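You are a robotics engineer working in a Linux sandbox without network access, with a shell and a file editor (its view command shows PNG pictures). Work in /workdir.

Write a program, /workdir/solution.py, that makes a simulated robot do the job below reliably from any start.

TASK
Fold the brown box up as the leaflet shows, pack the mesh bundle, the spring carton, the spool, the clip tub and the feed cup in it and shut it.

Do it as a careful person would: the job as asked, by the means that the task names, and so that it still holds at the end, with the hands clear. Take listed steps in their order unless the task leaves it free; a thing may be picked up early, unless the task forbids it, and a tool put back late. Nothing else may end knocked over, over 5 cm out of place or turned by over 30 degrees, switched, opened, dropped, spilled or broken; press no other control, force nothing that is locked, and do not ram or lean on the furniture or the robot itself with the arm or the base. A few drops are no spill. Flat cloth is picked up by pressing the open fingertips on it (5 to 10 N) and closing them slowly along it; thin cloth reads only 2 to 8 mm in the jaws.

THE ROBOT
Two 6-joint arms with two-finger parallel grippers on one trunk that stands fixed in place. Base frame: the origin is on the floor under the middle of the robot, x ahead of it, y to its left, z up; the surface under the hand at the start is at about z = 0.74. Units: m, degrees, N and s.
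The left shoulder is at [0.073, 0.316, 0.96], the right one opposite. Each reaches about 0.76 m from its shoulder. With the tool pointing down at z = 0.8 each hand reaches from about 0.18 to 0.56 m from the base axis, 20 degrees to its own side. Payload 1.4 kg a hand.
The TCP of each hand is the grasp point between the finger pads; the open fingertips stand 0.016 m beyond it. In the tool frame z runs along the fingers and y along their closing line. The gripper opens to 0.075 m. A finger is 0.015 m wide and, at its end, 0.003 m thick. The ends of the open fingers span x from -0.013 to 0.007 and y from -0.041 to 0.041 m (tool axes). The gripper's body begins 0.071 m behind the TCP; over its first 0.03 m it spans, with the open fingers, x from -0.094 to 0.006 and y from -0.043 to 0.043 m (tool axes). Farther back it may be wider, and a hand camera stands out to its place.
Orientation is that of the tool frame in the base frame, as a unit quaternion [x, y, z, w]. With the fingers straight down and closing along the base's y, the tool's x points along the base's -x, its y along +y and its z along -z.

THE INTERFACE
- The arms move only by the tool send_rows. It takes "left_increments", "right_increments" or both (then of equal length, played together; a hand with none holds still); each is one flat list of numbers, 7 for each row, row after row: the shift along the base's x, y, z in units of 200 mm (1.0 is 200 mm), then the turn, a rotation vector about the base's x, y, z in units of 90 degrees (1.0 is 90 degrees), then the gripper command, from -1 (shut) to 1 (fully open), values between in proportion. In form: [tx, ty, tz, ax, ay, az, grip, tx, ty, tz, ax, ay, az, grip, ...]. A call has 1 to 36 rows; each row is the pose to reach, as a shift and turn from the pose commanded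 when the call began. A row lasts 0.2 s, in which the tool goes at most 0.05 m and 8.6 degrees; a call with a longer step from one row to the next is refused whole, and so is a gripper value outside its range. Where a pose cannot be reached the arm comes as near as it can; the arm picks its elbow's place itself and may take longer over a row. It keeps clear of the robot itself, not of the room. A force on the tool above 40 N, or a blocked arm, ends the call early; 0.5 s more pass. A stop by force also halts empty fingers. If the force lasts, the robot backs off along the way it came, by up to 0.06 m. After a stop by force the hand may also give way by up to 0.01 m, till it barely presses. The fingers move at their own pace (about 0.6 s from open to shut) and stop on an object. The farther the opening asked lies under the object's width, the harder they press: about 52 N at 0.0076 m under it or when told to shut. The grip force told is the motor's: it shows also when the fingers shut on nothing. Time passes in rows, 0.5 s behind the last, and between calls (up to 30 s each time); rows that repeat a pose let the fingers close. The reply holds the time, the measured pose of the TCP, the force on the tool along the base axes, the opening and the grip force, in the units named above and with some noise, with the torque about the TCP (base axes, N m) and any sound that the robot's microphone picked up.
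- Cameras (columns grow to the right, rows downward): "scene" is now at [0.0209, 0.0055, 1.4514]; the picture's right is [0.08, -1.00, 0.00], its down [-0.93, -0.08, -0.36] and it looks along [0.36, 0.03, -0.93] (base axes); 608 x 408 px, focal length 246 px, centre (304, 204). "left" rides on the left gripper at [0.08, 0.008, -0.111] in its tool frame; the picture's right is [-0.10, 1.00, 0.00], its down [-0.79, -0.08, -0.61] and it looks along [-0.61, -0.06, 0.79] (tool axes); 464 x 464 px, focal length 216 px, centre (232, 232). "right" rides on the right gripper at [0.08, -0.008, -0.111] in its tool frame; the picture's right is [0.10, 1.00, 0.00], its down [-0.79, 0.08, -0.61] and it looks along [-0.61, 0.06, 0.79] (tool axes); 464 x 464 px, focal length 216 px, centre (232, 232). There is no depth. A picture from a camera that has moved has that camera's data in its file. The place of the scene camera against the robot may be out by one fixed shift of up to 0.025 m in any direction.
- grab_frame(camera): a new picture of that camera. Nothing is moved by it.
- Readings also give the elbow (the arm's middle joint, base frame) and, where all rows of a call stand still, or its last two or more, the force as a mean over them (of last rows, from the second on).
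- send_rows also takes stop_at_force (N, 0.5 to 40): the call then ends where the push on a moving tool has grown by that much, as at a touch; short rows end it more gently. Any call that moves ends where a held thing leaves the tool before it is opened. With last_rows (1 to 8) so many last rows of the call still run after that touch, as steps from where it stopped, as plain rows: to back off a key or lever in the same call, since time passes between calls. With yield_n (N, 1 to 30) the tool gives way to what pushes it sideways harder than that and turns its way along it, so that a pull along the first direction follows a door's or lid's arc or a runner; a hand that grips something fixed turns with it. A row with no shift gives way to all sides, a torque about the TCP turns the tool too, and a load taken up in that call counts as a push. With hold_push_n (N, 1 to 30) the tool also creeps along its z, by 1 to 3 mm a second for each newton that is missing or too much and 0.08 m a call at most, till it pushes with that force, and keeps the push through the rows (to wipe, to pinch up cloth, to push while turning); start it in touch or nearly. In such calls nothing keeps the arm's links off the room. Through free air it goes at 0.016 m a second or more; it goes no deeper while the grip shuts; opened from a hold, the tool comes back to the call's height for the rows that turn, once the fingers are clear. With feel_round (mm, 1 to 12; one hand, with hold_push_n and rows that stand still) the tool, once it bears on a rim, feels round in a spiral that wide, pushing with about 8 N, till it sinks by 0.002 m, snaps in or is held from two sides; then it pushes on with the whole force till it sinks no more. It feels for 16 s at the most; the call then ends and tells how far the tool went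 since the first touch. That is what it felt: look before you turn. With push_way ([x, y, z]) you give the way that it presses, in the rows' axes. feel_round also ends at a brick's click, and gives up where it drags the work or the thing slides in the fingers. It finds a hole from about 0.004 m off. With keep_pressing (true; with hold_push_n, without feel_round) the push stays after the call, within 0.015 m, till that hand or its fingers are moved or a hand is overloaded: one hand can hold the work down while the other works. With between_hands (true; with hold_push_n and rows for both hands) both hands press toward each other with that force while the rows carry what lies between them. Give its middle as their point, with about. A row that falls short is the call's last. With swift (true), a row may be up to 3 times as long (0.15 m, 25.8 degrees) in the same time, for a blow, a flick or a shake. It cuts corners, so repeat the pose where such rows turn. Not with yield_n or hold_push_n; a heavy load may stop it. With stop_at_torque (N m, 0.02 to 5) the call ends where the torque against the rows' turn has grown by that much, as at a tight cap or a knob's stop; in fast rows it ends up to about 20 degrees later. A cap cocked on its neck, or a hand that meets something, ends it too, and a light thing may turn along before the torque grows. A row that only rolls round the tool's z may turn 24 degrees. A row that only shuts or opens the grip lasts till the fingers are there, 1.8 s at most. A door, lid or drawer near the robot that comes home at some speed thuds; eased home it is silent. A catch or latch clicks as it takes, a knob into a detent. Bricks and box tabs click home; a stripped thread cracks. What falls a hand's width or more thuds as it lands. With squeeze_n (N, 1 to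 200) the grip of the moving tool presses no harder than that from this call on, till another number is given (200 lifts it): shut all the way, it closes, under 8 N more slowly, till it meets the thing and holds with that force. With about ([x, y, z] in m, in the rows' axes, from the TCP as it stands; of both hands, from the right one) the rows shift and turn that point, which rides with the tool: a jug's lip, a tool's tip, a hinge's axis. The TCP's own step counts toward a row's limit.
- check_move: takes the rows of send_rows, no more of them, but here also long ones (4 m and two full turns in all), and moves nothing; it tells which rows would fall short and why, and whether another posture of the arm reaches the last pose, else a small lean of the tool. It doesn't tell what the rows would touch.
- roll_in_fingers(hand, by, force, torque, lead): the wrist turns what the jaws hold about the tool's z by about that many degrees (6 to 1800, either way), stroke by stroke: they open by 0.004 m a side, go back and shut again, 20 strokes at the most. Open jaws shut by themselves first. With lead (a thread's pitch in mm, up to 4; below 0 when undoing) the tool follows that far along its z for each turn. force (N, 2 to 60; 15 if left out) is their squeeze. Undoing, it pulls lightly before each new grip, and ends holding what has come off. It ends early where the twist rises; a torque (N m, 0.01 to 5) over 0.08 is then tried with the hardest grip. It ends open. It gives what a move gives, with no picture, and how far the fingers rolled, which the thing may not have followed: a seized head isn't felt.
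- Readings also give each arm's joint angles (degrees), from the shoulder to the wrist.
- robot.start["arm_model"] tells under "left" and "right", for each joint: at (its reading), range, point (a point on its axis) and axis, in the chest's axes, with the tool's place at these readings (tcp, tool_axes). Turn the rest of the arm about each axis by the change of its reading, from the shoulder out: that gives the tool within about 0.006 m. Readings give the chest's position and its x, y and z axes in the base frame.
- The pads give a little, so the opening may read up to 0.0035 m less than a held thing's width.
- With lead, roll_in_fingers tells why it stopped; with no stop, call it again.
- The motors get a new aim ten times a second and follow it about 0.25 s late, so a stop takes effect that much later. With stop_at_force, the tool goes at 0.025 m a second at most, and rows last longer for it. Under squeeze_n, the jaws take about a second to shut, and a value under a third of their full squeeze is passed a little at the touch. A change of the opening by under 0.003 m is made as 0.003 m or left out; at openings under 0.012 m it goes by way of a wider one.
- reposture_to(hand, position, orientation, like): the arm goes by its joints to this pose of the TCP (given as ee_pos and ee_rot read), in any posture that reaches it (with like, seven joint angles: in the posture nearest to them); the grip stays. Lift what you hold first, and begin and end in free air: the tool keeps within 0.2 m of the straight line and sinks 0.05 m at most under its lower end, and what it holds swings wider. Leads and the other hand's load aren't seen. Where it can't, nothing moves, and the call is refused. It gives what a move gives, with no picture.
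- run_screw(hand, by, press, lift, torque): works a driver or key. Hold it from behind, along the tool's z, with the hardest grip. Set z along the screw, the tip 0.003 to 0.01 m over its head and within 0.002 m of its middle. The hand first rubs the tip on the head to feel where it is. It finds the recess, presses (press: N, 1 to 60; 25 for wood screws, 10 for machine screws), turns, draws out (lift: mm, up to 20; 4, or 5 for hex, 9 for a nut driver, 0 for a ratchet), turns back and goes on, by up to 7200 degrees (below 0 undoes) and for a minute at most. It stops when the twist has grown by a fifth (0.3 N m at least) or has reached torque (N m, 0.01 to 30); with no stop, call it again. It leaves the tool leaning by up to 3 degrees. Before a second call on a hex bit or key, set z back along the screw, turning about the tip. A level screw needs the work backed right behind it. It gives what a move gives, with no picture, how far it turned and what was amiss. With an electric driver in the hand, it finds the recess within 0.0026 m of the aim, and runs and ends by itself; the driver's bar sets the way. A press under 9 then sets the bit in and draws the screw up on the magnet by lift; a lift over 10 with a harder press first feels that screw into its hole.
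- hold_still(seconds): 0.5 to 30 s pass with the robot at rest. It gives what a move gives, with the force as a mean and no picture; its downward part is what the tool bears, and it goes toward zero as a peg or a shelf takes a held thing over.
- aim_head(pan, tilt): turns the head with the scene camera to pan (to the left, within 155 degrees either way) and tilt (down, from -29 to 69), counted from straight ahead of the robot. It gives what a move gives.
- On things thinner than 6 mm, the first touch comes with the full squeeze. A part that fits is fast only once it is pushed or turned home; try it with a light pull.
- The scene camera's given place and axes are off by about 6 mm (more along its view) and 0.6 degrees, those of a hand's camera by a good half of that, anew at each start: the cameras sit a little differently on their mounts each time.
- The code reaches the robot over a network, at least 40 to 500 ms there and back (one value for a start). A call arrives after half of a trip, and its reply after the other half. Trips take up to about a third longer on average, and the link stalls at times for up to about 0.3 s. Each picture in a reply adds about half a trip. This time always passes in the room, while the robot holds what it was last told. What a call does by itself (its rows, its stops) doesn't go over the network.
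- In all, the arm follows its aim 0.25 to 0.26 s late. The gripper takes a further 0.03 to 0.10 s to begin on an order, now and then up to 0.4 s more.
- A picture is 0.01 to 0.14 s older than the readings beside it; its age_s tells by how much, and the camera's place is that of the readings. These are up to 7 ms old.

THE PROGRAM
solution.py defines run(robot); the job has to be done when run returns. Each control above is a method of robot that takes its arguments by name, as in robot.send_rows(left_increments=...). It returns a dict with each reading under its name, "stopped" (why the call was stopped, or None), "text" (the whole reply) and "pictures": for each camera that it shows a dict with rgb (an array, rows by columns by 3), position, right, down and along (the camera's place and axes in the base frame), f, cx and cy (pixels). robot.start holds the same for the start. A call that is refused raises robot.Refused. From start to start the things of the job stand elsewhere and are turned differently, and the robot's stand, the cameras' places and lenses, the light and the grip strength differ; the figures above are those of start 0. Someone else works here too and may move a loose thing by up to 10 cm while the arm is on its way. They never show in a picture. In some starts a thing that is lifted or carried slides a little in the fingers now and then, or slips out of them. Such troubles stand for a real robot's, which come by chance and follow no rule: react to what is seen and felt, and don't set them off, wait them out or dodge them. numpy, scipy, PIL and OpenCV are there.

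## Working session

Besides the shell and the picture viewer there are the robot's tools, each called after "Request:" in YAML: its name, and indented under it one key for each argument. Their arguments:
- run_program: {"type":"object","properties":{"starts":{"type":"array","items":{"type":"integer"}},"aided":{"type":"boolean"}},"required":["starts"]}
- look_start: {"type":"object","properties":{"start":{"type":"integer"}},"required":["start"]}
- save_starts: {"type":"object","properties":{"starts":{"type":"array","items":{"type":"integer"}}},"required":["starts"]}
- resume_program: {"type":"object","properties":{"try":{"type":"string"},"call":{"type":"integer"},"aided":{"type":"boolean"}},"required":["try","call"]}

Start 0 reads:
time_s: 0.0
left_ee_pos: [0.1926, 0.5228, 0.9976]
left_ee_rot: [-0.001, 1.0, 0.006, -0.001]
left_ft_force: [-0.4, -0.9, -0.7]
left_ft_torque: [0.0, -0.02, 0.04]
left_grip_width: 0.0749
left_grasp_force: 0.1
left_joint angles: [-51.4, 2.2, 0.0, 98.4, 78.9, 90.5, -51.3]
left_elbow: [0.0789, 0.3239, 1.2239]
right_ee_pos: [0.2713, -0.0368, 0.9839]
right_ee_rot: [-0.002, 1.0, -0.002, 0.004]
right_ft_force: [-0.4, -0.2, -0.1]
right_ft_torque: [-0.03, 0.0, 0.04]
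right_grip_width: 0.0749
right_grasp_force: 0.0
right_joint angles: [46.1, 21.0, 0.0, 78.6, 80.3, 90.5, 45.9]
right_elbow: [0.1391, -0.2171, 1.2059]
chest position: [-0.0001, 0.0001, 0.96]
chest axes: [[1.0, -0.0004, 0.0], [0.0004, 1.0, 0.0], [0.0, 0.0, 1.0]]
head pan, tilt: [4.7, 68.8]
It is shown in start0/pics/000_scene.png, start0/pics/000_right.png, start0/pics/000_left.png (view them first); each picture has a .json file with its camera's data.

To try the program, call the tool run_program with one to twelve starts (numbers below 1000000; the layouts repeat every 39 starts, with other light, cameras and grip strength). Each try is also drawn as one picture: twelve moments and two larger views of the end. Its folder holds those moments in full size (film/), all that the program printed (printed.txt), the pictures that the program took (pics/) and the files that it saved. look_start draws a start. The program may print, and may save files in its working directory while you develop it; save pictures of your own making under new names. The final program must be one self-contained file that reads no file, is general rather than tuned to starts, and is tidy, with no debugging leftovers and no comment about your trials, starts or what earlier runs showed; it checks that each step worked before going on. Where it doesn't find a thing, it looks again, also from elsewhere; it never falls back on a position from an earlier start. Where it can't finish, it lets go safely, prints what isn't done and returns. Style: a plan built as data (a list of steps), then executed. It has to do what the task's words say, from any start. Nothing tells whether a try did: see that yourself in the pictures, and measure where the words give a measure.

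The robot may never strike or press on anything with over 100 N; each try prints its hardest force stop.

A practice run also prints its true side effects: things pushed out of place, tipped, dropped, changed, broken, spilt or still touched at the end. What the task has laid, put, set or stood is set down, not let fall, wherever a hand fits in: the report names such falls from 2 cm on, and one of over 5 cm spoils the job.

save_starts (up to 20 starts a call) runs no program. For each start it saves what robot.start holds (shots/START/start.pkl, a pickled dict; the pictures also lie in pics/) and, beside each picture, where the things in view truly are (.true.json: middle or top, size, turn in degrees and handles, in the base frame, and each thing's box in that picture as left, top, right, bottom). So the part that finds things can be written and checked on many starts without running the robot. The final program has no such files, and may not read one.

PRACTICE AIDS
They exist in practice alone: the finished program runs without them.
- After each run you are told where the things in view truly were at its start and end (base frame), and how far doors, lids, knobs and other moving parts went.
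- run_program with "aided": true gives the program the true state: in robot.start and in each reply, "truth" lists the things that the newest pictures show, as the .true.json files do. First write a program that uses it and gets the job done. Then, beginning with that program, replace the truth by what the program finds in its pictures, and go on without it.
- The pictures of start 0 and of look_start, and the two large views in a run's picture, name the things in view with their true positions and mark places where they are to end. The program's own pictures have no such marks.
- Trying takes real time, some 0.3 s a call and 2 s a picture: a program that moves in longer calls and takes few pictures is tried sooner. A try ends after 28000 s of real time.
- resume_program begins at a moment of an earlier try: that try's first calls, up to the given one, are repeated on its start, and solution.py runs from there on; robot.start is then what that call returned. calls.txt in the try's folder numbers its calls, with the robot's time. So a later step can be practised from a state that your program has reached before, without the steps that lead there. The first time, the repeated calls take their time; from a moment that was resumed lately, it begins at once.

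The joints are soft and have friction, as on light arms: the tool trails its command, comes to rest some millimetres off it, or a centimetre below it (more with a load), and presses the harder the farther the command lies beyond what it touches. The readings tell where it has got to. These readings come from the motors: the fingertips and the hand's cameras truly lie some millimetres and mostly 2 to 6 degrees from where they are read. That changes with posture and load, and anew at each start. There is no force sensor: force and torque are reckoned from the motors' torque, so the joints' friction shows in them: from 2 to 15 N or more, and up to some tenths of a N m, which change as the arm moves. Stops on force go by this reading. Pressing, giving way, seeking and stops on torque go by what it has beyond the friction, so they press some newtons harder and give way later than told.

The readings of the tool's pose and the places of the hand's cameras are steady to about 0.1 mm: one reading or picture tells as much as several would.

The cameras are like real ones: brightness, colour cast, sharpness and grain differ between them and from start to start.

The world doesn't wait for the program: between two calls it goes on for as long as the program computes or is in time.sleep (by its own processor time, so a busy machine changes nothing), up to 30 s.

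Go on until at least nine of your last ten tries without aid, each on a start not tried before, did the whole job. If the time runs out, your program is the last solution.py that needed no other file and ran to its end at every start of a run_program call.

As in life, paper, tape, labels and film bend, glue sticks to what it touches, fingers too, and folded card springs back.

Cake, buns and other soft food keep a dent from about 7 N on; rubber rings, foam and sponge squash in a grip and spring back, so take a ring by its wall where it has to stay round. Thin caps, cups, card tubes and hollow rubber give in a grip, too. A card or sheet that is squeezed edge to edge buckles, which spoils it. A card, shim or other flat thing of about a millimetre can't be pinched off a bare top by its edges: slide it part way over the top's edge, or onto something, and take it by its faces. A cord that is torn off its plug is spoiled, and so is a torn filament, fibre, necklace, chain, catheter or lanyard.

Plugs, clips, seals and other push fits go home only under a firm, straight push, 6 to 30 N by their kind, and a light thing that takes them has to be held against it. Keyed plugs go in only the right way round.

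```bash
cd /workdir; ls -laR . | head -50; cat start0/pics/*.json; nproc; free -g; python3 -V
```

```text
.:
total 16
drwxr-xr-x  4 agent agent 4096 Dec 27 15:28 .
drwxr-xr-x 22 root  root  4096 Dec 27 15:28 ..
drwxr-xr-x  2 agent agent 4096 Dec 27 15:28 pics
drwxr-xr-x  3 agent agent 4096 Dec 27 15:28 start0

./pics:
total 8
drwxr-xr-x 2 agent agent 4096 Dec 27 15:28 .
drwxr-xr-x 4 agent agent 4096 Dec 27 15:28 ..

./start0:
total 12
drwxr-xr-x 3 agent agent 4096 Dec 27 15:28 .
drwxr-xr-x 4 agent agent 4096 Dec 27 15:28 ..
drwxr-xr-x 2 agent agent 4096 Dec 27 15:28 pics

./start0/pics:
total 936
drwxr-xr-x 2 agent agent   4096 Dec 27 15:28 .
drwxr-xr-x 3 agent agent   4096 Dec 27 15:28 ..
-rw-r--r-- 1 agent agent    196 Jan  1  1970 000_left.json
-rw-r--r-- 1 agent agent 284480 Jan  1  1970 000_left.png
-rw-r--r-- 1 agent agent    199 Jan  1  1970 000_right.json
-rw-r--r-- 1 agent agent 290823 Jan  1  1970 000_right.png
-rw-r--r-- 1 agent agent    197 Jan  1  1970 000_scene.json
-rw-r--r-- 1 agent agent 355424 Jan  1  1970 000_scene.png
{"position": [0.1122, 0.5289, 1.1084], "right": [0.095, 0.9954, 0.0116], "down": [0.7881, -0.0823, 0.61], "along": [0.6082, -0.0488, -0.7923], "f": 216.3, "cx": 232.0, "cy": 232.0, "age_s": 0.047}{"position": [0.1909, -0.0447, 1.0942], "right": [-0.1015, 0.9949, -0.0049], "down": [0.7823, 0.083, 0.6173], "along": [0.6145, 0.0588, -0.7867], "f": 216.3, "cx": 232.0, "cy": 232.0, "age_s": 0.036}{"position": [0.0209, 0.0055, 1.4514], "right": [0.0821, -0.9966, 0.0], "down": [-0.9289, -0.0765, -0.3624], "along": [0.3611, 0.0298, -0.932], "f": 245.6, "cx": 304.0, "cy": 204.0, "age_s": 0.025}2
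               total        used        free      shared  buff/cache   available
Mem:               3           0           3           0           0           3
Swap:              0           0           0
Python 3.13.15
```

View /workdir/start0/pics/000_scene.png

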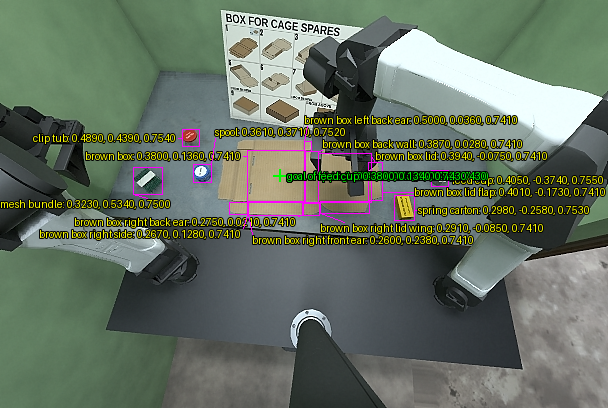

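View /workdir/start0/pics/000_right.png

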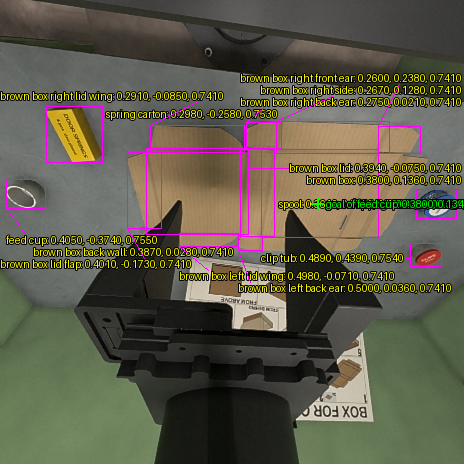

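View /workdir/start0/pics/000_left.png

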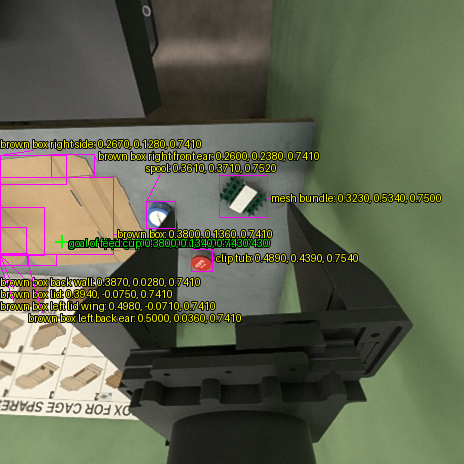

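Request:
save_starts:
  starts: [0,1,2,3,4,5,6,7,8,9,10,11,12,13,14,15,16,17,18,19]

```text
shots/0: start.pkl, pics/000_scene.true.json, pics/000_right.true.json, pics/000_left.true.json
shots/1: start.pkl, pics/000_scene.true.json, pics/000_right.true.json, pics/000_left.true.json
shots/2: start.pkl, pics/000_scene.true.json, pics/000_right.true.json, pics/000_left.true.json
shots/3: start.pkl, pics/000_scene.true.json, pics/000_right.true.json, pics/000_left.true.json
shots/4: start.pkl, pics/000_scene.true.json, pics/000_right.true.json, pics/000_left.true.json
shots/5: start.pkl, pics/000_scene.true.json, pics/000_right.true.json, pics/000_left.true.json
shots/6: start.pkl, pics/000_scene.true.json, pics/000_right.true.json, pics/000_left.true.json
shots/7: start.pkl, pics/000_scene.true.json, pics/000_right.true.json, pics/000_left.true.json
shots/8: start.pkl, pics/000_scene.true.json, pics/000_right.true.json, pics/000_left.true.json
shots/9: start.pkl, pics/000_scene.true.json, pics/000_right.true.json, pics/000_left.true.json
shots/10: start.pkl, pics/000_scene.true.json, pics/000_right.true.json, pics/000_left.true.json
shots/11: start.pkl, pics/000_scene.true.json, pics/000_right.true.json, pics/000_left.true.json
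shots/12: start.pkl, pics/000_scene.true.json, pics/000_right.true.json, pics/000_left.true.json
shots/13: start.pkl, pics/000_scene.true.json, pics/000_right.true.json, pics/000_left.true.json
shots/14: start.pkl, pics/000_scene.true.json, pics/000_right.true.json, pics/000_left.true.json
shots/15: start.pkl, pics/000_scene.true.json, pics/000_right.true.json, pics/000_left.true.json
shots/16: start.pkl, pics/000_scene.true.json, pics/000_right.true.json, pics/000_left.true.json
shots/17: start.pkl, pics/000_scene.true.json, pics/000_right.true.json, pics/000_left.true.json
shots/18: start.pkl, pics/000_scene.true.json, pics/000_right.true.json, pics/000_left.true.json
shots/19: start.pkl, pics/000_scene.true.json, pics/000_right.true.json, pics/000_left.true.json
```

```bash
cd /workdir; ls shots/0 shots/0/pics; cat shots/0/pics/000_scene.true.json; echo; python3 -c "
import pickle
d=pickle.load(open('shots/0/start.pkl','rb'))
for k,v in d.items():
    if k=='pictures':
        for c,p in v.items(): print(c,{a:(b if a!='rgb' else b.shape) for a,b in p.items()})
    else: print(k,':',v)
"; pip list 2>/dev/null
```

```text
shots/0:
pics
start.pkl

shots/0/pics:
000_left.json
000_left.png
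000_left.true.json
000_right.json
000_right.png
000_right.true.json
000_scene.json
000_scene.png
000_scene.true.json
{"time_s": 0.0, "things": [{"name": "brown box", "centre": [0.38, 0.136, 0.741], "size": [0.183, 0.173, 0.003], "yaw": -176.0, "tilt": 0, "foot_top_z": [0.74, 0.743], "box": [247, 150, 305, 202]}, {"name": "mesh bundle", "centre": [0.323, 0.534, 0.75], "size": [0.079, 0.054, 0.021], "yaw": 56.0, "tilt": 0, "foot_top_z": [0.74, 0.761], "box": [133, 167, 162, 194]}, {"name": "brown box inside", "top": [0.38, 0.134, 0.743], "size": [0.156, 0.136], "yaw": -176.0}, {"name": "spring carton", "centre": [0.298, -0.258, 0.753], "size": [0.07, 0.036, 0.026], "yaw": 9.0, "tilt": 0, "foot_top_z": [0.74, 0.766], "box": [394, 195, 414, 220]}, {"name": "spool", "centre": [0.361, 0.371, 0.752], "size": [0.05, 0.05, 0.024], "yaw": 5.0, "tilt": 0, "foot_top_z": [0.74, 0.764], "box": [193, 164, 211, 182]}, {"name": "clip tub", "centre": [0.489, 0.439, 0.754], "size": [0.049, 0.049, 0.029], "yaw": 139.0, "tilt": 0, "foot_top_z": [0.74, 0.769], "box": [182, 129, 199, 146]}, {"name": "feed cup", "centre": [0.405, -0.374, 0.755], "size": [0.042, 0.041, 0.03], "yaw": 1.0, "tilt": 0, "foot_top_z": [0.74, 0.77], "box": [431, 170, 448, 186]}, {"name": "brown box right back ear", "centre": [0.275, 0.021, 0.741], "handles": [[0.28, 0.003, 0.741]], "moves": "turns", "axis": [-1.0, -0.07, 0.0], "pivot": [0.272, 0.045, 0.741], "now": 0.0, "shut_open": [90.0, 0.0], "box": [302, 203, 319, 215]}, {"name": "brown box right lid wing", "centre": [0.291, -0.085, 0.741], "handles": [[0.281, -0.095, 0.741]], "moves": "turns", "axis": [-0.07, 1.0, 0.0], "pivot": [0.308, -0.081, 0.741], "now": 0.0, "shut_open": [90.0, 0.0], "box": [320, 201, 369, 213]}, {"name": "brown box back wall", "centre": [0.387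, 0.028, 0.741], "moves": "turns", "axis": [-1.0, -0.07, 0.0], "pivot": [0.386, 0.049, 0.741], "now": -0.0, "shut_open": [90.0, 0.0], "box": [304, 151, 318, 202]}, {"name": "brown box lid", "centre": [0.394, -0.075, 0.741], "moves": "turns", "axis": [-1.0, -0.07, 0.0], "pivot": [0.389, 0.006, 0.741], "now": 0.0, "shut_open": [90.0, 0.0], "box": [318, 153, 371, 202]}, {"name": "brown box right side", "centre": [0.267, 0.128, 0.741], "moves": "turns", "axis": [-0.07, 1.0, 0.0], "pivot": [0.289, 0.13, 0.741], "now": 0.0, "shut_open": [90.0, 0.0], "box": [247, 201, 303, 215]}, {"name": "brown box lid flap", "centre": [0.401, -0.173, 0.741], "handles": [[0.402, -0.183, 0.741]], "moves": "turns", "axis": [-1.0, -0.07, 0.0], "pivot": [0.4, -0.156, 0.741], "now": 0.0, "shut_open": [90.0, 0.0], "box": [368, 162, 382, 200]}, {"name": "brown box left lid wing", "centre": [0.498, -0.071, 0.741], "handles": [[0.509, -0.08, 0.741]], "moves": "turns", "axis": [0.07, -1.0, 0.0], "pivot": [0.481, -0.069, 0.741], "now": 0.0, "shut_open": [90.0, 0.0]}, {"name": "brown box left back ear", "centre": [0.5, 0.036, 0.741], "handles": [[0.492, 0.017, 0.741]], "moves": "turns", "axis": [-1.0, -0.07, 0.0], "pivot": [0.499, 0.06, 0.741], "now": 0.0, "shut_open": [90.0, 0.0], "box": [304, 141, 311, 151]}, {"name": "brown box right front ear", "centre": [0.26, 0.238, 0.741], "handles": [[0.263, 0.259, 0.741]], "moves": "turns", "axis": [1.0, 0.07, 0.0], "pivot": [0.261, 0.211, 0.741], "now": -0.0, "shut_open": [90.0, 0.0], "box": [229, 202, 248, 214]}]}
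stopped : None
text : time_s: 0.0
left_ee_pos: [0.1926, 0.5228, 0.9976]
left_ee_rot: [-0.001, 1.0, 0.006, -0.001]
left_ft_force: [-0.4, -0.9, -0.7]
left_ft_torque: [0.0, -0.02, 0.04]
left_grip_width: 0.0749
left_grasp_force: 0.1
left_joint angles: [-51.4, 2.2, 0.0, 98.4, 78.9, 90.5, -51.3]
left_elbow: [0.0789, 0.3239, 1.2239]
right_ee_pos: [0.2713, -0.0368, 0.9839]
right_ee_rot: [-0.002, 1.0, -0.002, 0.004]
right_ft_force: [-0.4, -0.2, -0.1]
right_ft_torque: [-0.03, 0.0, 0.04]
right_grip_width: 0.0749
right_grasp_force: 0.0
right_joint angles: [46.1, 21.0, 0.0, 78.6, 80.3, 90.5, 45.9]
right_elbow: [0.1391, -0.2171, 1.2059]
chest position: [-0.0001, 0.0001, 0.96]
chest axes: [[1.0, -0.0004, 0.0], [0.0004, 1.0, 0.0], [0.0, 0.0, 1.0]]
head pan, tilt: [4.7, 68.8]
time_s : 0.0
left_ee_pos : [0.1926, 0.5228, 0.9976]
left_ee_rot : [-0.001, 1.0, 0.006, -0.001]
left_ft_force : [-0.4, -0.9, -0.7]
left_ft_torque : [0.0, -0.02, 0.04]
left_grip_width : 0.0749
left_grasp_force : 0.1
left_joint angles : [-51.4, 2.2, 0.0, 98.4, 78.9, 90.5, -51.3]
left_elbow : [0.0789, 0.3239, 1.2239]
right_ee_pos : [0.2713, -0.0368, 0.9839]
right_ee_rot : [-0.002, 1.0, -0.002, 0.004]
right_ft_force : [-0.4, -0.2, -0.1]
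right_ft_torque : [-0.03, 0.0, 0.04]
right_grip_width : 0.0749
right_grasp_force : 0.0
right_joint angles : [46.1, 21.0, 0.0, 78.6, 80.3, 90.5, 45.9]
right_elbow : [0.1391, -0.2171, 1.2059]
chest position : [-0.0001, 0.0001, 0.96]
chest axes : [[1.0, -0.0004, 0.0], [0.0004, 1.0, 0.0], [0.0, 0.0, 1.0]]
head pan, tilt : [4.7, 68.8]
scene {'position': array([0.0209, 0.0055, 1.4514]), 'right': array([ 0.0821, -0.9966,  0.    ]), 'down': array([-0.9289, -0.0765, -0.3624]), 'along': array([ 0.3611,  0.0298, -0.932 ]), 'f': 245.6, 'cx': 304.0, 'cy': 204.0, 'age_s': 0.025, 'rgb': (408, 608, 3)}
right {'position': array([ 0.1909, -0.0447,  1.0942]), 'right': array([-0.1015,  0.9949, -0.0049]), 'down': array([0.7823, 0.083 , 0.6173]), 'along': array([ 0.6145,  0.0588, -0.7867]), 'f': 216.3, 'cx': 232.0, 'cy': 232.0, 'age_s': 0.036, 'rgb': (464, 464, 3)}
left {'position': array([0.1122, 0.5289, 1.1084]), 'right': array([0.095 , 0.9954, 0.0116]), 'down': array([ 0.7881, -0.0823,  0.61  ]), 'along': array([ 0.6082, -0.0488, -0.7923]), 'f': 216.3, 'cx': 232.0, 'cy': 232.0, 'age_s': 0.047, 'rgb': (464, 464, 3)}
arm_model : {'left': {'at': [-51.37, 2.22, 0.0, 98.37, 78.91, 90.5, -51.26], 'range': [[-148.0, 173.0], [-88.0, 118.0], [0.0, 0.0], [2.0, 175.0], [-88.0, 88.0], [2.0, 178.0], [-118.0, 118.0]], 'point': [[0.06, 0.3, -0.0409], [0.0725, 0.3156, 0.0], [0.0725, 0.3156, 0.0], [0.0789, 0.3236, 0.2638], [0.2361, 0.5203, 0.2778], [0.2611, 0.5517, 0.2041], [0.2364, 0.5213, 0.1685]], 'axis': [[0.0, 0.0, -1.0], [-0.7812, 0.6242, 0.0], [0.0, 0.0, 0.0], [-0.7812, 0.6242, 0.0], [-0.7812, 0.6242, 0.0], [0.6242, 0.7812, 0.0089], [0.0013, -0.0124, 0.9999]], 'slides': [False, False, False, False, False, False, False], 'tcp': [0.1923, 0.5228, 0.0376], 'tool_axes': [[-1.0, -0.0021, 0.0013], [-0.0021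, 0.9999, 0.0124], [-0.0013, 0.0124, -0.9999]]}, 'right': {'at': [46.11, 21.03, 0.0, 78.58, 80.25, 90.46, 45.88], 'range': [[-148.0, 173.0], [-88.0, 118.0], [0.0, 0.0], [2.0, 175.0], [-88.0, 88.0], [2.0, 178.0], [-118.0, 118.0]], 'point': [[0.06, -0.3, -0.0409], [0.0738, -0.2856, 0.0], [0.0738, -0.2856, 0.0], [0.1395, -0.2173, 0.2464], [0.3139, -0.036, 0.2646], [0.3414, -0.0074, 0.1907], [0.3143, -0.036, 0.1553]], 'axis': [[0.0, 0.0, 1.0], [-0.7207, 0.6932, 0.0], [0.0, 0.0, 0.0], [-0.7207, 0.6932, 0.0], [-0.7207, 0.6932, 0.0], [-0.6932, -0.7207, -0.0023], [0.0074, -0.0039, -1.0]], 'slides': [False, False, False, False, False, False, False], 'tcp': [0.2713, -0.0367, 0.024], 'tool_axes': [[-1.0, -0.004, -0.0073], [-0.004, 1.0, -0.004], [0.0074, -0.0039, -1.0]]}}
```

```bash
cd /workdir; python3 -c "
import json,glob
import numpy as np
for s in range(20):
    T={}
    for c in ['scene','left','right']:
        for t in json.load(open(f'shots/{s}/pics/000_{c}.true.json'))['things']:
            T[t['name']]=t
    print('---',s)
    for k,t in T.items():
        if 'size' in t: print('  ',k,t.get('centre',t.get('top')),t['size'],t['yaw'])
    if s<2:
        for k,t in T.items():
            if 'size' not in t: print('  ',t)
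"
python3 -c "
from PIL import Image
im=Image.new('RGB',(608*3,408*4))
for i in range(12):
    im.paste(Image.open(f'shots/{i}/pics/000_scene.png'),(608*(i%3),408*(i//3)))
im.save('/workdir/pics/m.png')
"; python3 -c "import numpy,scipy,cv2,PIL;print(numpy.__version__,scipy.__version__,cv2.__version__,PIL.__version__)"; python3 -c "import mujoco"; python3 -c "import matplotlib"
```

```text
--- 0
   brown box [0.38, 0.136, 0.741] [0.183, 0.173, 0.003] -176.0
   mesh bundle [0.323, 0.534, 0.75] [0.079, 0.054, 0.021] 56.0
   brown box inside [0.38, 0.134, 0.743] [0.156, 0.136] -176.0
   spring carton [0.298, -0.258, 0.753] [0.07, 0.036, 0.026] 9.0
   spool [0.361, 0.371, 0.752] [0.05, 0.05, 0.024] 5.0
   clip tub [0.489, 0.439, 0.754] [0.049, 0.049, 0.029] 139.0
   feed cup [0.405, -0.374, 0.755] [0.042, 0.041, 0.03] 1.0
   {'name': 'brown box right back ear', 'centre': [0.275, 0.021, 0.741], 'handles': [[0.28, 0.003, 0.741]], 'moves': 'turns', 'axis': [-1.0, -0.07, 0.0], 'pivot': [0.272, 0.045, 0.741], 'now': 0.0, 'shut_open': [90.0, 0.0], 'box': [246, 122, 281, 148]}
   {'name': 'brown box right lid wing', 'centre': [0.291, -0.085, 0.741], 'handles': [[0.281, -0.095, 0.741]], 'moves': 'turns', 'axis': [-0.07, 1.0, 0.0], 'pivot': [0.308, -0.081, 0.741], 'now': 0.0, 'shut_open': [90.0, 0.0], 'box': [150, 125, 244, 152]}
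   {'name': 'brown box back wall', 'centre': [0.387, 0.028, 0.741], 'moves': 'turns', 'axis': [-1.0, -0.07, 0.0], 'pivot': [0.386, 0.049, 0.741], 'now': -0.0, 'shut_open': [90.0, 0.0], 'box': [240, 149, 274, 236]}
   {'name': 'brown box lid', 'centre': [0.394, -0.075, 0.741], 'moves': 'turns', 'axis': [-1.0, -0.07, 0.0], 'pivot': [0.389, 0.006, 0.741], 'now': 0.0, 'shut_open': [90.0, 0.0], 'box': [146, 148, 248, 234]}
   {'name': 'brown box right side', 'centre': [0.267, 0.128, 0.741], 'moves': 'turns', 'axis': [-0.07, 1.0, 0.0], 'pivot': [0.289, 0.13, 0.741], 'now': 0.0, 'shut_open': [90.0, 0.0], 'box': [276, 121, 389, 153]}
   {'name': 'brown box lid flap', 'centre': [0.401, -0.173, 0.741], 'handles': [[0.402, -0.183, 0.741]], 'moves': 'turns', 'axis': [-1.0, -0.07, 0.0], 'pivot': [0.4, -0.156, 0.741], 'now': 0.0, 'shut_open': [90.0, 0.0], 'box': [127, 152, 161, 228]}
   {'name': 'brown box left lid wing', 'centre': [0.498, -0.071, 0.741], 'handles': [[0.509, -0.08, 0.741]], 'moves': 'turns', 'axis': [0.07, -1.0, 0.0], 'pivot': [0.481, -0.069, 0.741], 'now': 0.0, 'shut_open': [90.0, 0.0], 'box': [179, 233, 238, 246]}
   {'name': 'brown box left back ear', 'centre': [0.5, 0.036, 0.741], 'handles': [[0.492, 0.017, 0.741]], 'moves': 'turns', 'axis': [-1.0, -0.07, 0.0], 'pivot': [0.499, 0.06, 0.741], 'now': 0.0, 'shut_open': [90.0, 0.0], 'box': [238, 236, 262, 250]}
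   {'name': 'brown box right front ear', 'centre': [0.26, 0.238, 0.741], 'handles': [[0.263, 0.259, 0.741]], 'moves': 'turns', 'axis': [1.0, 0.07, 0.0], 'pivot': [0.261, 0.211, 0.741], 'now': -0.0, 'shut_open': [90.0, 0.0], 'box': [378, 126, 420, 153]}
--- 1
   brown box [0.415, 0.15, 0.741] [0.183, 0.173, 0.003] 178.0
   mesh bundle [0.348, 0.585, 0.75] [0.079, 0.054, 0.021] -149.0
   brown box inside [0.415, 0.148, 0.743] [0.156, 0.136] 178.0
   spring carton [0.326, -0.288, 0.753] [0.07, 0.036, 0.026] 168.0
   spool [0.384, 0.412, 0.752] [0.05, 0.05, 0.024] 147.0
   clip tub [0.543, 0.544, 0.754] [0.049, 0.049, 0.029] -57.0
   feed cup [0.507, -0.275, 0.755] [0.042, 0.041, 0.03] 118.0
   {'name': 'brown box right front ear', 'centre': [0.305, 0.263, 0.741], 'handles': [[0.31, 0.284, 0.741]], 'moves': 'turns', 'axis': [1.0, -0.03, 0.0], 'pivot': [0.304, 0.236, 0.741], 'now': -0.0, 'shut_open': [90.0, 0.0]}
   {'name': 'brown box inner wall', 'centre': [0.419, 0.307, 0.741], 'handles': [[0.42, 0.32, 0.741]], 'moves': 'turns', 'axis': [1.0, -0.03, 0.0], 'pivot': [0.419, 0.286, 0.741], 'now': 0.0, 'shut_open': [90.0, 0.0]}
   {'name': 'brown box wall top', 'centre': [0.419, 0.283, 0.741], 'moves': 'turns', 'axis': [1.0, -0.03, 0.0], 'pivot': [0.418, 0.279, 0.741], 'now': -0.0, 'shut_open': [90.0, 0.0]}
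   {'name': 'brown box lid flap', 'centre': [0.406, -0.16, 0.741], 'handles': [[0.406, -0.17, 0.741]], 'moves': 'turns', 'axis': [-1.0, 0.03, 0.0], 'pivot': [0.407, -0.143, 0.741], 'now': 0.0, 'shut_open': [90.0, 0.0], 'box': [333, 166, 399, 251]}
   {'name': 'brown box front wall', 'centre': [0.418, 0.258, 0.741], 'moves': 'turns', 'axis': [1.0, -0.03, 0.0], 'pivot': [0.417, 0.236, 0.741], 'now': -0.0, 'shut_open': [90.0, 0.0]}
   {'name': 'brown box right side', 'centre': [0.302, 0.153, 0.741], 'moves': 'turns', 'axis': [0.03, 1.0, 0.0], 'pivot': [0.323, 0.152, 0.741], 'now': 0.0, 'shut_open': [90.0, 0.0]}
   {'name': 'brown box right lid wing', 'centre': [0.306, -0.062, 0.741], 'handles': [[0.295, -0.071, 0.741]], 'moves': 'turns', 'axis': [0.03, 1.0, 0.0], 'pivot': [0.322, -0.059, 0.741], 'now': 0.0, 'shut_open': [90.0, 0.0], 'box': [406, 139, 464, 172]}
   {'name': 'brown box left front ear', 'centre': [0.531, 0.257, 0.741], 'handles': [[0.523, 0.278, 0.741]], 'moves': 'turns', 'axis': [1.0, -0.03, 0.0], 'pivot': [0.531, 0.23, 0.741], 'now': -0.0, 'shut_open': [90.0, 0.0]}
   {'name': 'brown box lid', 'centre': [0.409, -0.062, 0.741], 'moves': 'turns', 'axis': [-1.0, 0.03, 0.0], 'pivot': [0.411, 0.02, 0.741], 'now': 0.0, 'shut_open': [90.0, 0.0], 'box': [346, 162, 464, 263]}
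--- 2
   brown box [0.376, 0.065, 0.741] [0.183, 0.173, 0.003] 159.0
   mesh bundle [0.334, 0.344, 0.75] [0.079, 0.054, 0.021] 167.0
   brown box inside [0.375, 0.063, 0.743] [0.156, 0.136] 159.0
   spring carton [0.305, -0.32, 0.753] [0.07, 0.036, 0.026] 103.0
   spool [0.509, 0.331, 0.752] [0.05, 0.05, 0.024] -83.0
   clip tub [0.543, 0.184, 0.754] [0.049, 0.049, 0.029] 6.0
   feed cup [0.504, -0.233, 0.755] [0.042, 0.041, 0.03] 66.0
--- 3
   brown box [0.312, -0.078, 0.741] [0.183, 0.173, 0.003] 159.0
   mesh bundle [0.281, 0.224, 0.75] [0.079, 0.054, 0.021] -156.0
   brown box inside [0.312, -0.08, 0.743] [0.156, 0.136] 159.0
   spring carton [0.246, -0.516, 0.753] [0.07, 0.036, 0.026] 37.0
   spool [0.555, 0.329, 0.752] [0.05, 0.05, 0.024] -146.0
   clip tub [0.38, 0.2, 0.754] [0.049, 0.049, 0.029] 22.0
   feed cup [0.443, -0.47, 0.755] [0.042, 0.041, 0.03] 98.0
--- 4
   brown box [0.286, -0.059, 0.741] [0.183, 0.173, 0.003] -4.0
   mesh bundle [0.301, 0.34, 0.75] [0.079, 0.054, 0.021] 115.0
   brown box inside [0.286, -0.058, 0.743] [0.156, 0.136] -4.0
   spring carton [0.361, -0.518, 0.753] [0.07, 0.036, 0.026] 166.0
   spool [0.393, 0.386, 0.752] [0.05, 0.05, 0.024] -105.0
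   clip tub [0.451, 0.272, 0.754] [0.049, 0.049, 0.029] -94.0
   feed cup [0.415, -0.327, 0.755] [0.042, 0.041, 0.03] 109.0
--- 5
   brown box [0.343, -0.027, 0.741] [0.183, 0.173, 0.003] -162.0
   mesh bundle [0.259, 0.275, 0.75] [0.079, 0.054, 0.021] -60.0
   brown box inside [0.343, -0.029, 0.743] [0.156, 0.136] -162.0
   spring carton [0.457, -0.391, 0.753] [0.07, 0.036, 0.026] -173.0
   spool [0.494, 0.319, 0.752] [0.05, 0.05, 0.024] 176.0
   clip tub [0.378, 0.394, 0.754] [0.049, 0.049, 0.029] 156.0
   feed cup [0.556, -0.404, 0.755] [0.042, 0.041, 0.03] -154.0
--- 6
   brown box [0.41, -0.126, 0.741] [0.183, 0.173, 0.003] 6.0
   mesh bundle [0.549, 0.241, 0.75] [0.079, 0.054, 0.021] -141.0
   brown box inside [0.409, -0.124, 0.743] [0.156, 0.136] 6.0
   spring carton [0.318, -0.37, 0.753] [0.07, 0.036, 0.026] 62.0
   spool [0.388, 0.398, 0.752] [0.05, 0.05, 0.024] -174.0
   clip tub [0.522, 0.416, 0.754] [0.049, 0.049, 0.029] 120.0
   feed cup [0.505, -0.459, 0.755] [0.042, 0.041, 0.03] 76.0
--- 7
   brown box [0.392, -0.021, 0.741] [0.183, 0.173, 0.003] -20.0
   mesh bundle [0.294, 0.39, 0.75] [0.079, 0.054, 0.021] -126.0
   brown box inside [0.393, -0.019, 0.743] [0.156, 0.136] -20.0
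   spring carton [0.383, -0.302, 0.753] [0.07, 0.036, 0.026] -139.0
   spool [0.591, 0.452, 0.752] [0.05, 0.05, 0.024] -41.0
   clip tub [0.619, 0.325, 0.754] [0.049, 0.049, 0.029] -68.0
   feed cup [0.502, -0.314, 0.755] [0.042, 0.041, 0.03] 7.0
--- 8
   brown box [0.378, 0.003, 0.742] [0.183, 0.173, 0.003] 159.0
   mesh bundle [0.244, 0.248, 0.75] [0.079, 0.054, 0.021] -26.0
   brown box inside [0.378, 0.001, 0.743] [0.156, 0.136] 159.0
   spring carton [0.222, -0.375, 0.753] [0.07, 0.036, 0.026] -138.0
   spool [0.315, 0.365, 0.752] [0.05, 0.05, 0.024] 48.0
   clip tub [0.412, 0.221, 0.754] [0.049, 0.049, 0.029] 55.0
   feed cup [0.368, -0.49, 0.755] [0.042, 0.041, 0.03] -31.0
--- 9
   brown box [0.394, 0.124, 0.741] [0.183, 0.173, 0.003] 175.0
   mesh bundle [0.245, 0.384, 0.75] [0.079, 0.054, 0.021] -72.0
   brown box inside [0.394, 0.123, 0.743] [0.156, 0.136] 175.0
   spring carton [0.402, -0.275, 0.753] [0.07, 0.036, 0.026] 45.0
   spool [0.331, 0.404, 0.752] [0.05, 0.05, 0.024] -98.0
   clip tub [0.468, 0.414, 0.754] [0.049, 0.049, 0.029] -25.0
   feed cup [0.52, -0.25, 0.755] [0.042, 0.041, 0.03] 77.0
--- 10
   brown box [0.516, 0.19, 0.741] [0.183, 0.173, 0.003] -173.0
   mesh bundle [0.383, 0.436, 0.75] [0.079, 0.054, 0.021] 58.0
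   brown box inside [0.516, 0.189, 0.743] [0.156, 0.136] -173.0
   spring carton [0.385, -0.114, 0.753] [0.07, 0.036, 0.026] -88.0
   spool [0.578, 0.434, 0.752] [0.05, 0.05, 0.024] -7.0
   clip tub [0.707, 0.422, 0.754] [0.049, 0.049, 0.029] 27.0
   feed cup [0.667, -0.315, 0.755] [0.042, 0.041, 0.03] -136.0
--- 11
   brown box [0.377, 0.0, 0.741] [0.183, 0.173, 0.003] 152.0
   mesh bundle [0.327, 0.333, 0.75] [0.079, 0.054, 0.021] -59.0
   brown box inside [0.376, -0.002, 0.743] [0.156, 0.136] 152.0
   spring carton [0.393, -0.487, 0.753] [0.07, 0.036, 0.026] 41.0
   spool [0.519, 0.219, 0.752] [0.05, 0.05, 0.024] 97.0
   clip tub [0.355, 0.229, 0.754] [0.049, 0.049, 0.029] 56.0
   feed cup [0.314, -0.369, 0.755] [0.042, 0.041, 0.03] 80.0
--- 12
   brown box [0.409, -0.05, 0.741] [0.183, 0.173, 0.003] 160.0
   mesh bundle [0.419, 0.319, 0.75] [0.079, 0.054, 0.021] -19.0
   brown box inside [0.408, -0.052, 0.743] [0.156, 0.136] 160.0
   spring carton [0.455, -0.438, 0.753] [0.07, 0.036, 0.026] 129.0
   spool [0.586, 0.231, 0.752] [0.05, 0.05, 0.024] -11.0
   clip tub [0.312, 0.195, 0.754] [0.049, 0.049, 0.029] -160.0
   feed cup [0.598, -0.355, 0.755] [0.042, 0.041, 0.03] 173.0
--- 13
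   brown box [0.392, 0.117, 0.741] [0.183, 0.173, 0.003] 141.0
   mesh bundle [0.303, 0.477, 0.75] [0.079, 0.054, 0.021] -14.0
   brown box inside [0.391, 0.116, 0.743] [0.156, 0.136] 141.0
   spring carton [0.464, -0.382, 0.753] [0.07, 0.036, 0.026] 179.0
   spool [0.524, 0.398, 0.752] [0.05, 0.05, 0.024] -22.0
   clip tub [0.286, 0.368, 0.754] [0.049, 0.049, 0.029] 141.0
   feed cup [0.462, -0.137, 0.755] [0.042, 0.041, 0.03] 15.0
--- 14
   brown box [0.508, 0.057, 0.741] [0.183, 0.173, 0.003] -169.0
   mesh bundle [0.644, 0.272, 0.75] [0.079, 0.054, 0.021] -153.0
   brown box inside [0.508, 0.056, 0.743] [0.156, 0.136] -169.0
   spring carton [0.545, -0.431, 0.753] [0.07, 0.036, 0.026] -179.0
   spool [0.781, 0.284, 0.752] [0.05, 0.05, 0.024] -92.0
   clip tub [0.519, 0.432, 0.754] [0.049, 0.049, 0.029] 72.0
   feed cup [0.347, -0.256, 0.755] [0.042, 0.041, 0.03] -164.0
--- 15
   brown box [0.357, 0.178, 0.741] [0.183, 0.173, 0.003] -176.0
   mesh bundle [0.318, 0.503, 0.75] [0.079, 0.054, 0.021] -113.0
   brown box inside [0.357, 0.176, 0.743] [0.156, 0.136] -176.0
   spring carton [0.412, -0.193, 0.753] [0.07, 0.036, 0.026] 178.0
   spool [0.33, 0.408, 0.752] [0.05, 0.05, 0.024] -98.0
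   clip tub [0.481, 0.421, 0.754] [0.049, 0.049, 0.029] 12.0
   feed cup [0.549, -0.202, 0.755] [0.042, 0.041, 0.03] 34.0
--- 16
   brown box [0.482, 0.04, 0.741] [0.183, 0.173, 0.003] 177.0
   mesh bundle [0.343, 0.293, 0.75] [0.079, 0.054, 0.021] -152.0
   brown box inside [0.482, 0.038, 0.743] [0.156, 0.136] 177.0
   spring carton [0.297, -0.233, 0.753] [0.07, 0.036, 0.026] 103.0
   spool [0.656, 0.232, 0.752] [0.05, 0.05, 0.024] -60.0
   clip tub [0.545, 0.306, 0.754] [0.049, 0.049, 0.029] -18.0
   feed cup [0.437, -0.436, 0.755] [0.042, 0.041, 0.03] 25.0
--- 17
   brown box [0.411, 0.209, 0.741] [0.183, 0.173, 0.003] 173.0
   mesh bundle [0.536, 0.513, 0.75] [0.079, 0.054, 0.021] -80.0
   brown box inside [0.41, 0.207, 0.743] [0.156, 0.136] 173.0
   spring carton [0.249, -0.258, 0.753] [0.07, 0.036, 0.026] 73.0
   spool [0.424, 0.462, 0.752] [0.05, 0.05, 0.024] 146.0
   clip tub [0.606, 0.379, 0.754] [0.049, 0.049, 0.029] 63.0
   feed cup [0.494, -0.153, 0.755] [0.042, 0.041, 0.03] -151.0
--- 18
   brown box [0.345, 0.146, 0.741] [0.183, 0.173, 0.003] 173.0
   mesh bundle [0.304, 0.519, 0.75] [0.079, 0.054, 0.021] 64.0
   brown box inside [0.345, 0.144, 0.743] [0.156, 0.136] 173.0
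   spring carton [0.242, -0.277, 0.753] [0.07, 0.036, 0.026] -126.0
   spool [0.598, 0.362, 0.752] [0.05, 0.05, 0.024] -67.0
   clip tub [0.515, 0.502, 0.754] [0.049, 0.049, 0.029] -79.0
   feed cup [0.455, -0.212, 0.755] [0.042, 0.041, 0.03] -132.0
--- 19
   brown box [0.3, -0.06, 0.741] [0.183, 0.173, 0.003] 6.0
   mesh bundle [0.364, 0.446, 0.75] [0.079, 0.054, 0.021] -14.0
   brown box inside [0.3, -0.059, 0.743] [0.156, 0.136] 6.0
   spring carton [0.416, -0.499, 0.753] [0.07, 0.036, 0.026] 15.0
   spool [0.218, 0.379, 0.752] [0.05, 0.05, 0.024] 29.0
   clip tub [0.364, 0.349, 0.754] [0.049, 0.049, 0.029] 71.0
   feed cup [0.353, -0.355, 0.755] [0.042, 0.041, 0.03] -18.0
2.3.5 1.16.1 4.12.0 12.3.0Traceback (most recent call last):
  File "<string>", line 1, in <module>
    import matplotlib
ModuleNotFoundError: No module named 'matplotlib'
```

View /workdir/pics/m.png

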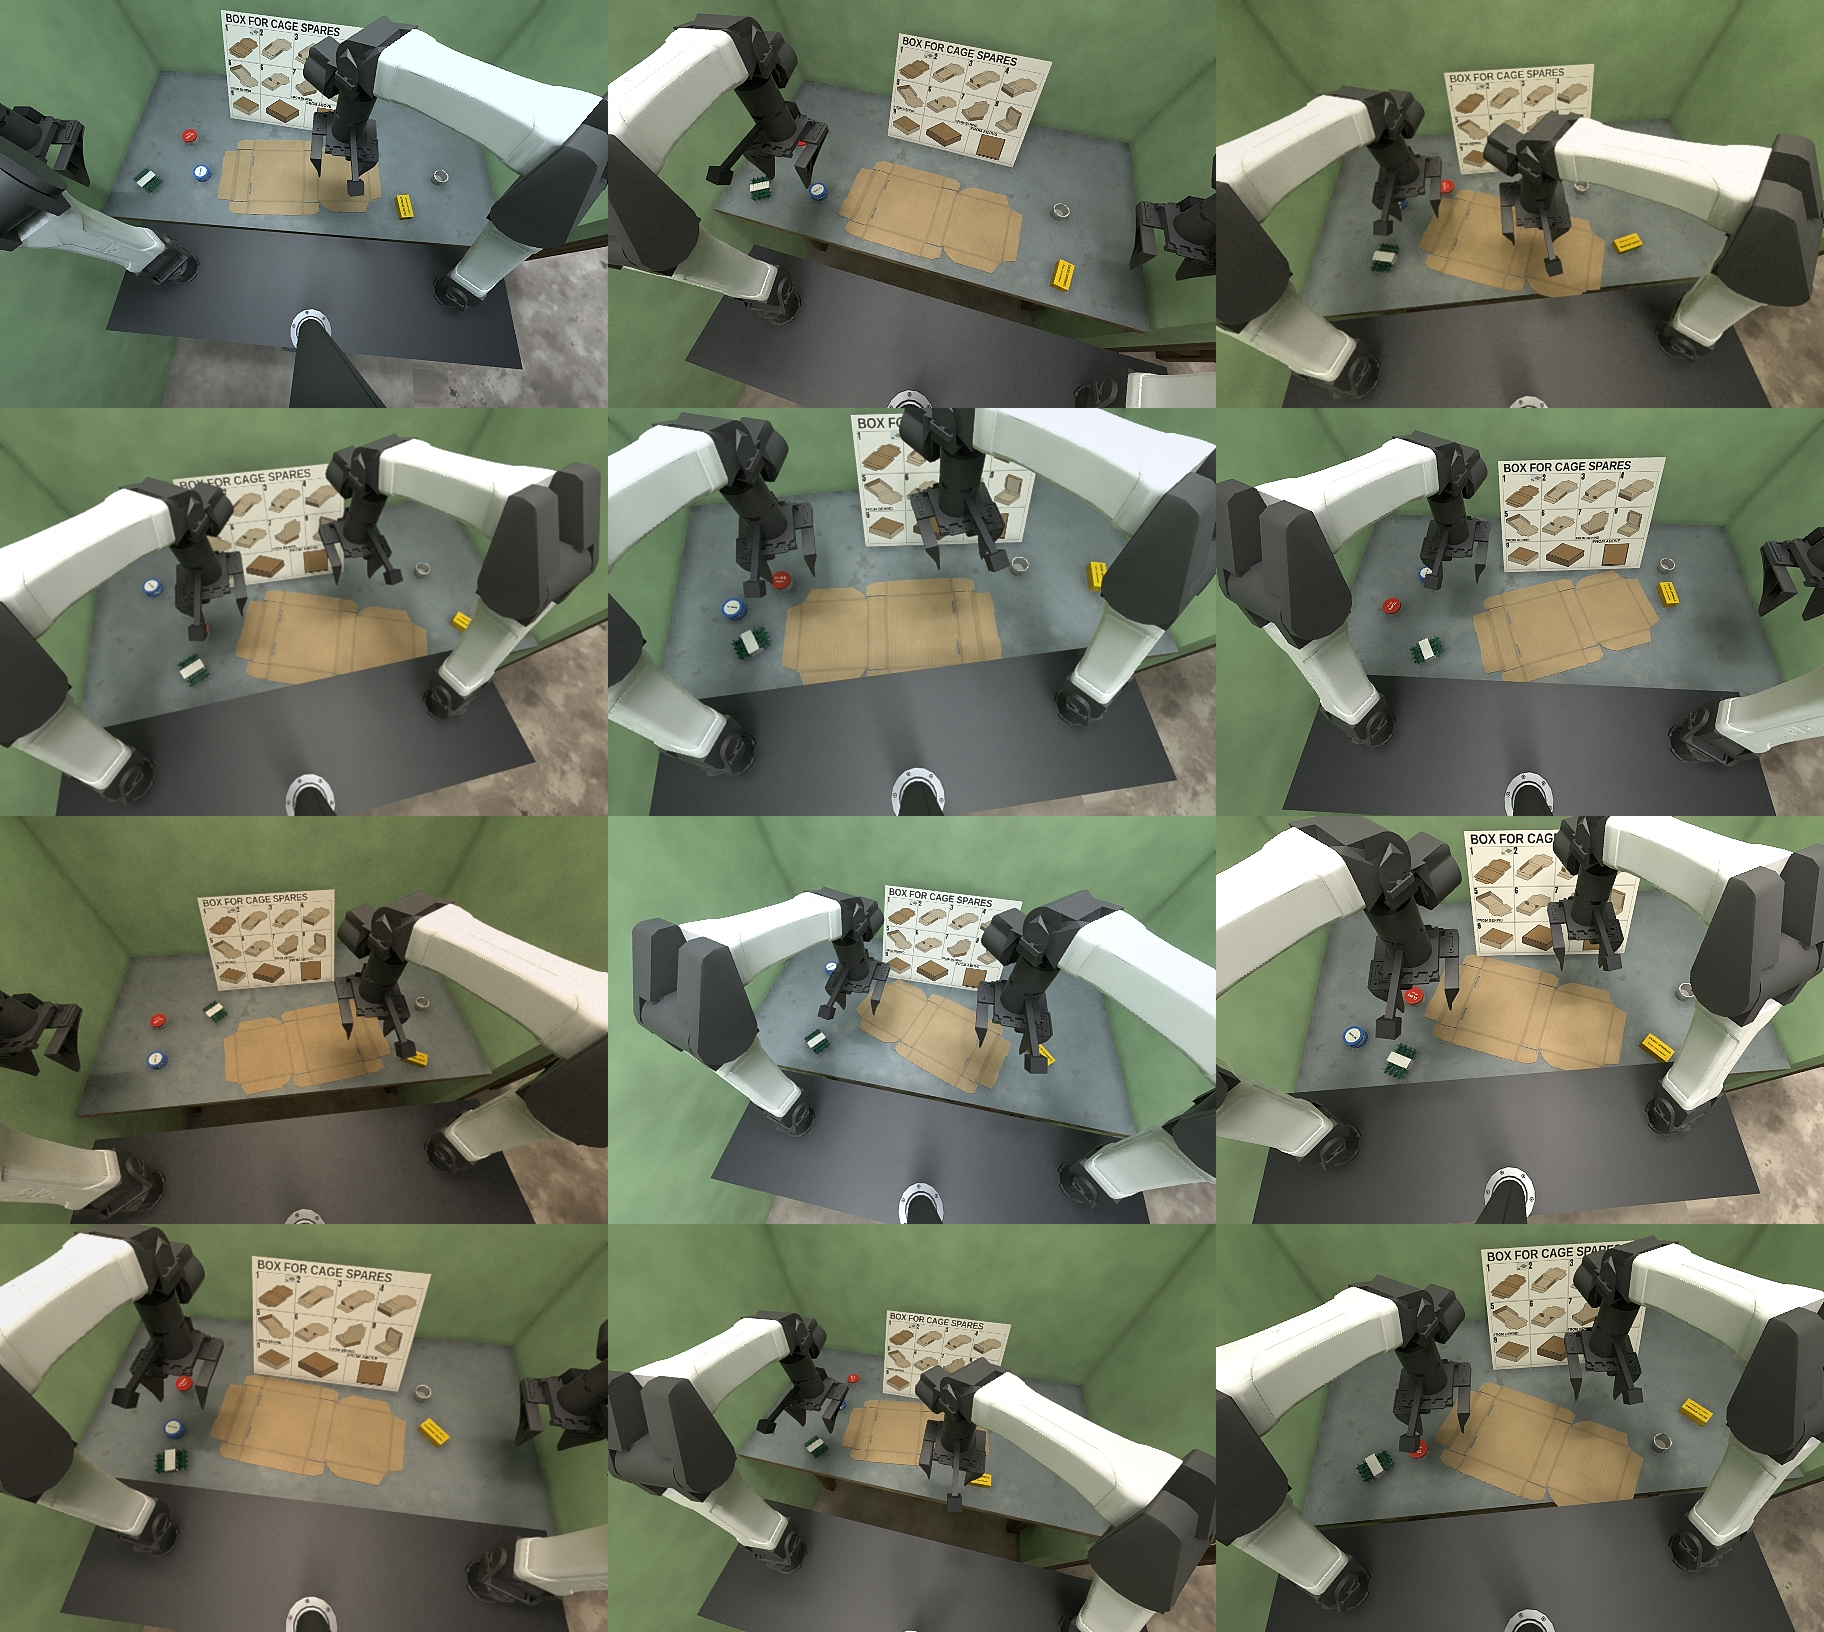

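Request:
save_starts:
  starts: [20,21,22,23,24,25,26,27,28,29,30,31,32,33,34,35,36,37,38]

```text
shots/20: start.pkl, pics/000_scene.true.json, pics/000_right.true.json, pics/000_left.true.json
shots/21: start.pkl, pics/000_scene.true.json, pics/000_right.true.json, pics/000_left.true.json
shots/22: start.pkl, pics/000_scene.true.json, pics/000_right.true.json, pics/000_left.true.json
shots/23: start.pkl, pics/000_scene.true.json, pics/000_right.true.json, pics/000_left.true.json
shots/24: start.pkl, pics/000_scene.true.json, pics/000_right.true.json, pics/000_left.true.json
shots/25: start.pkl, pics/000_scene.true.json, pics/000_right.true.json, pics/000_left.true.json
shots/26: start.pkl, pics/000_scene.true.json, pics/000_right.true.json, pics/000_left.true.json
shots/27: start.pkl, pics/000_scene.true.json, pics/000_right.true.json, pics/000_left.true.json
shots/28: start.pkl, pics/000_scene.true.json, pics/000_right.true.json, pics/000_left.true.json
shots/29: start.pkl, pics/000_scene.true.json, pics/000_right.true.json, pics/000_left.true.json
shots/30: start.pkl, pics/000_scene.true.json, pics/000_right.true.json, pics/000_left.true.json
shots/31: start.pkl, pics/000_scene.true.json, pics/000_right.true.json, pics/000_left.true.json
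shots/32: start.pkl, pics/000_scene.true.json, pics/000_right.true.json, pics/000_left.true.json
shots/33: start.pkl, pics/000_scene.true.json, pics/000_right.true.json, pics/000_left.true.json
shots/34: start.pkl, pics/000_scene.true.json, pics/000_right.true.json, pics/000_left.true.json
shots/35: start.pkl, pics/000_scene.true.json, pics/000_right.true.json, pics/000_left.true.json
shots/36: start.pkl, pics/000_scene.true.json, pics/000_right.true.json, pics/000_left.true.json
shots/37: start.pkl, pics/000_scene.true.json, pics/000_right.true.json, pics/000_left.true.json
shots/38: start.pkl, pics/000_scene.true.json, pics/000_right.true.json, pics/000_left.true.json
```

```bash
cd /workdir; python3 -c "
import mujoco; print(mujoco.__version__)"; python3 -c "
from PIL import Image
im=Image.open('shots/5/pics/000_scene.png').crop((260,30,470,180)).resize((1260,900),Image.LANCZOS);im.save('pics/m.png')"; which gcc g++ cc
```

```text
3.10.0which: no gcc in (/usr/local/sbin:/usr/local/bin:/usr/sbin:/usr/bin:/sbin:/bin)
which: no g++ in (/usr/local/sbin:/usr/local/bin:/usr/sbin:/usr/bin:/sbin:/bin)
which: no cc in (/usr/local/sbin:/usr/local/bin:/usr/sbin:/usr/bin:/sbin:/bin)
```

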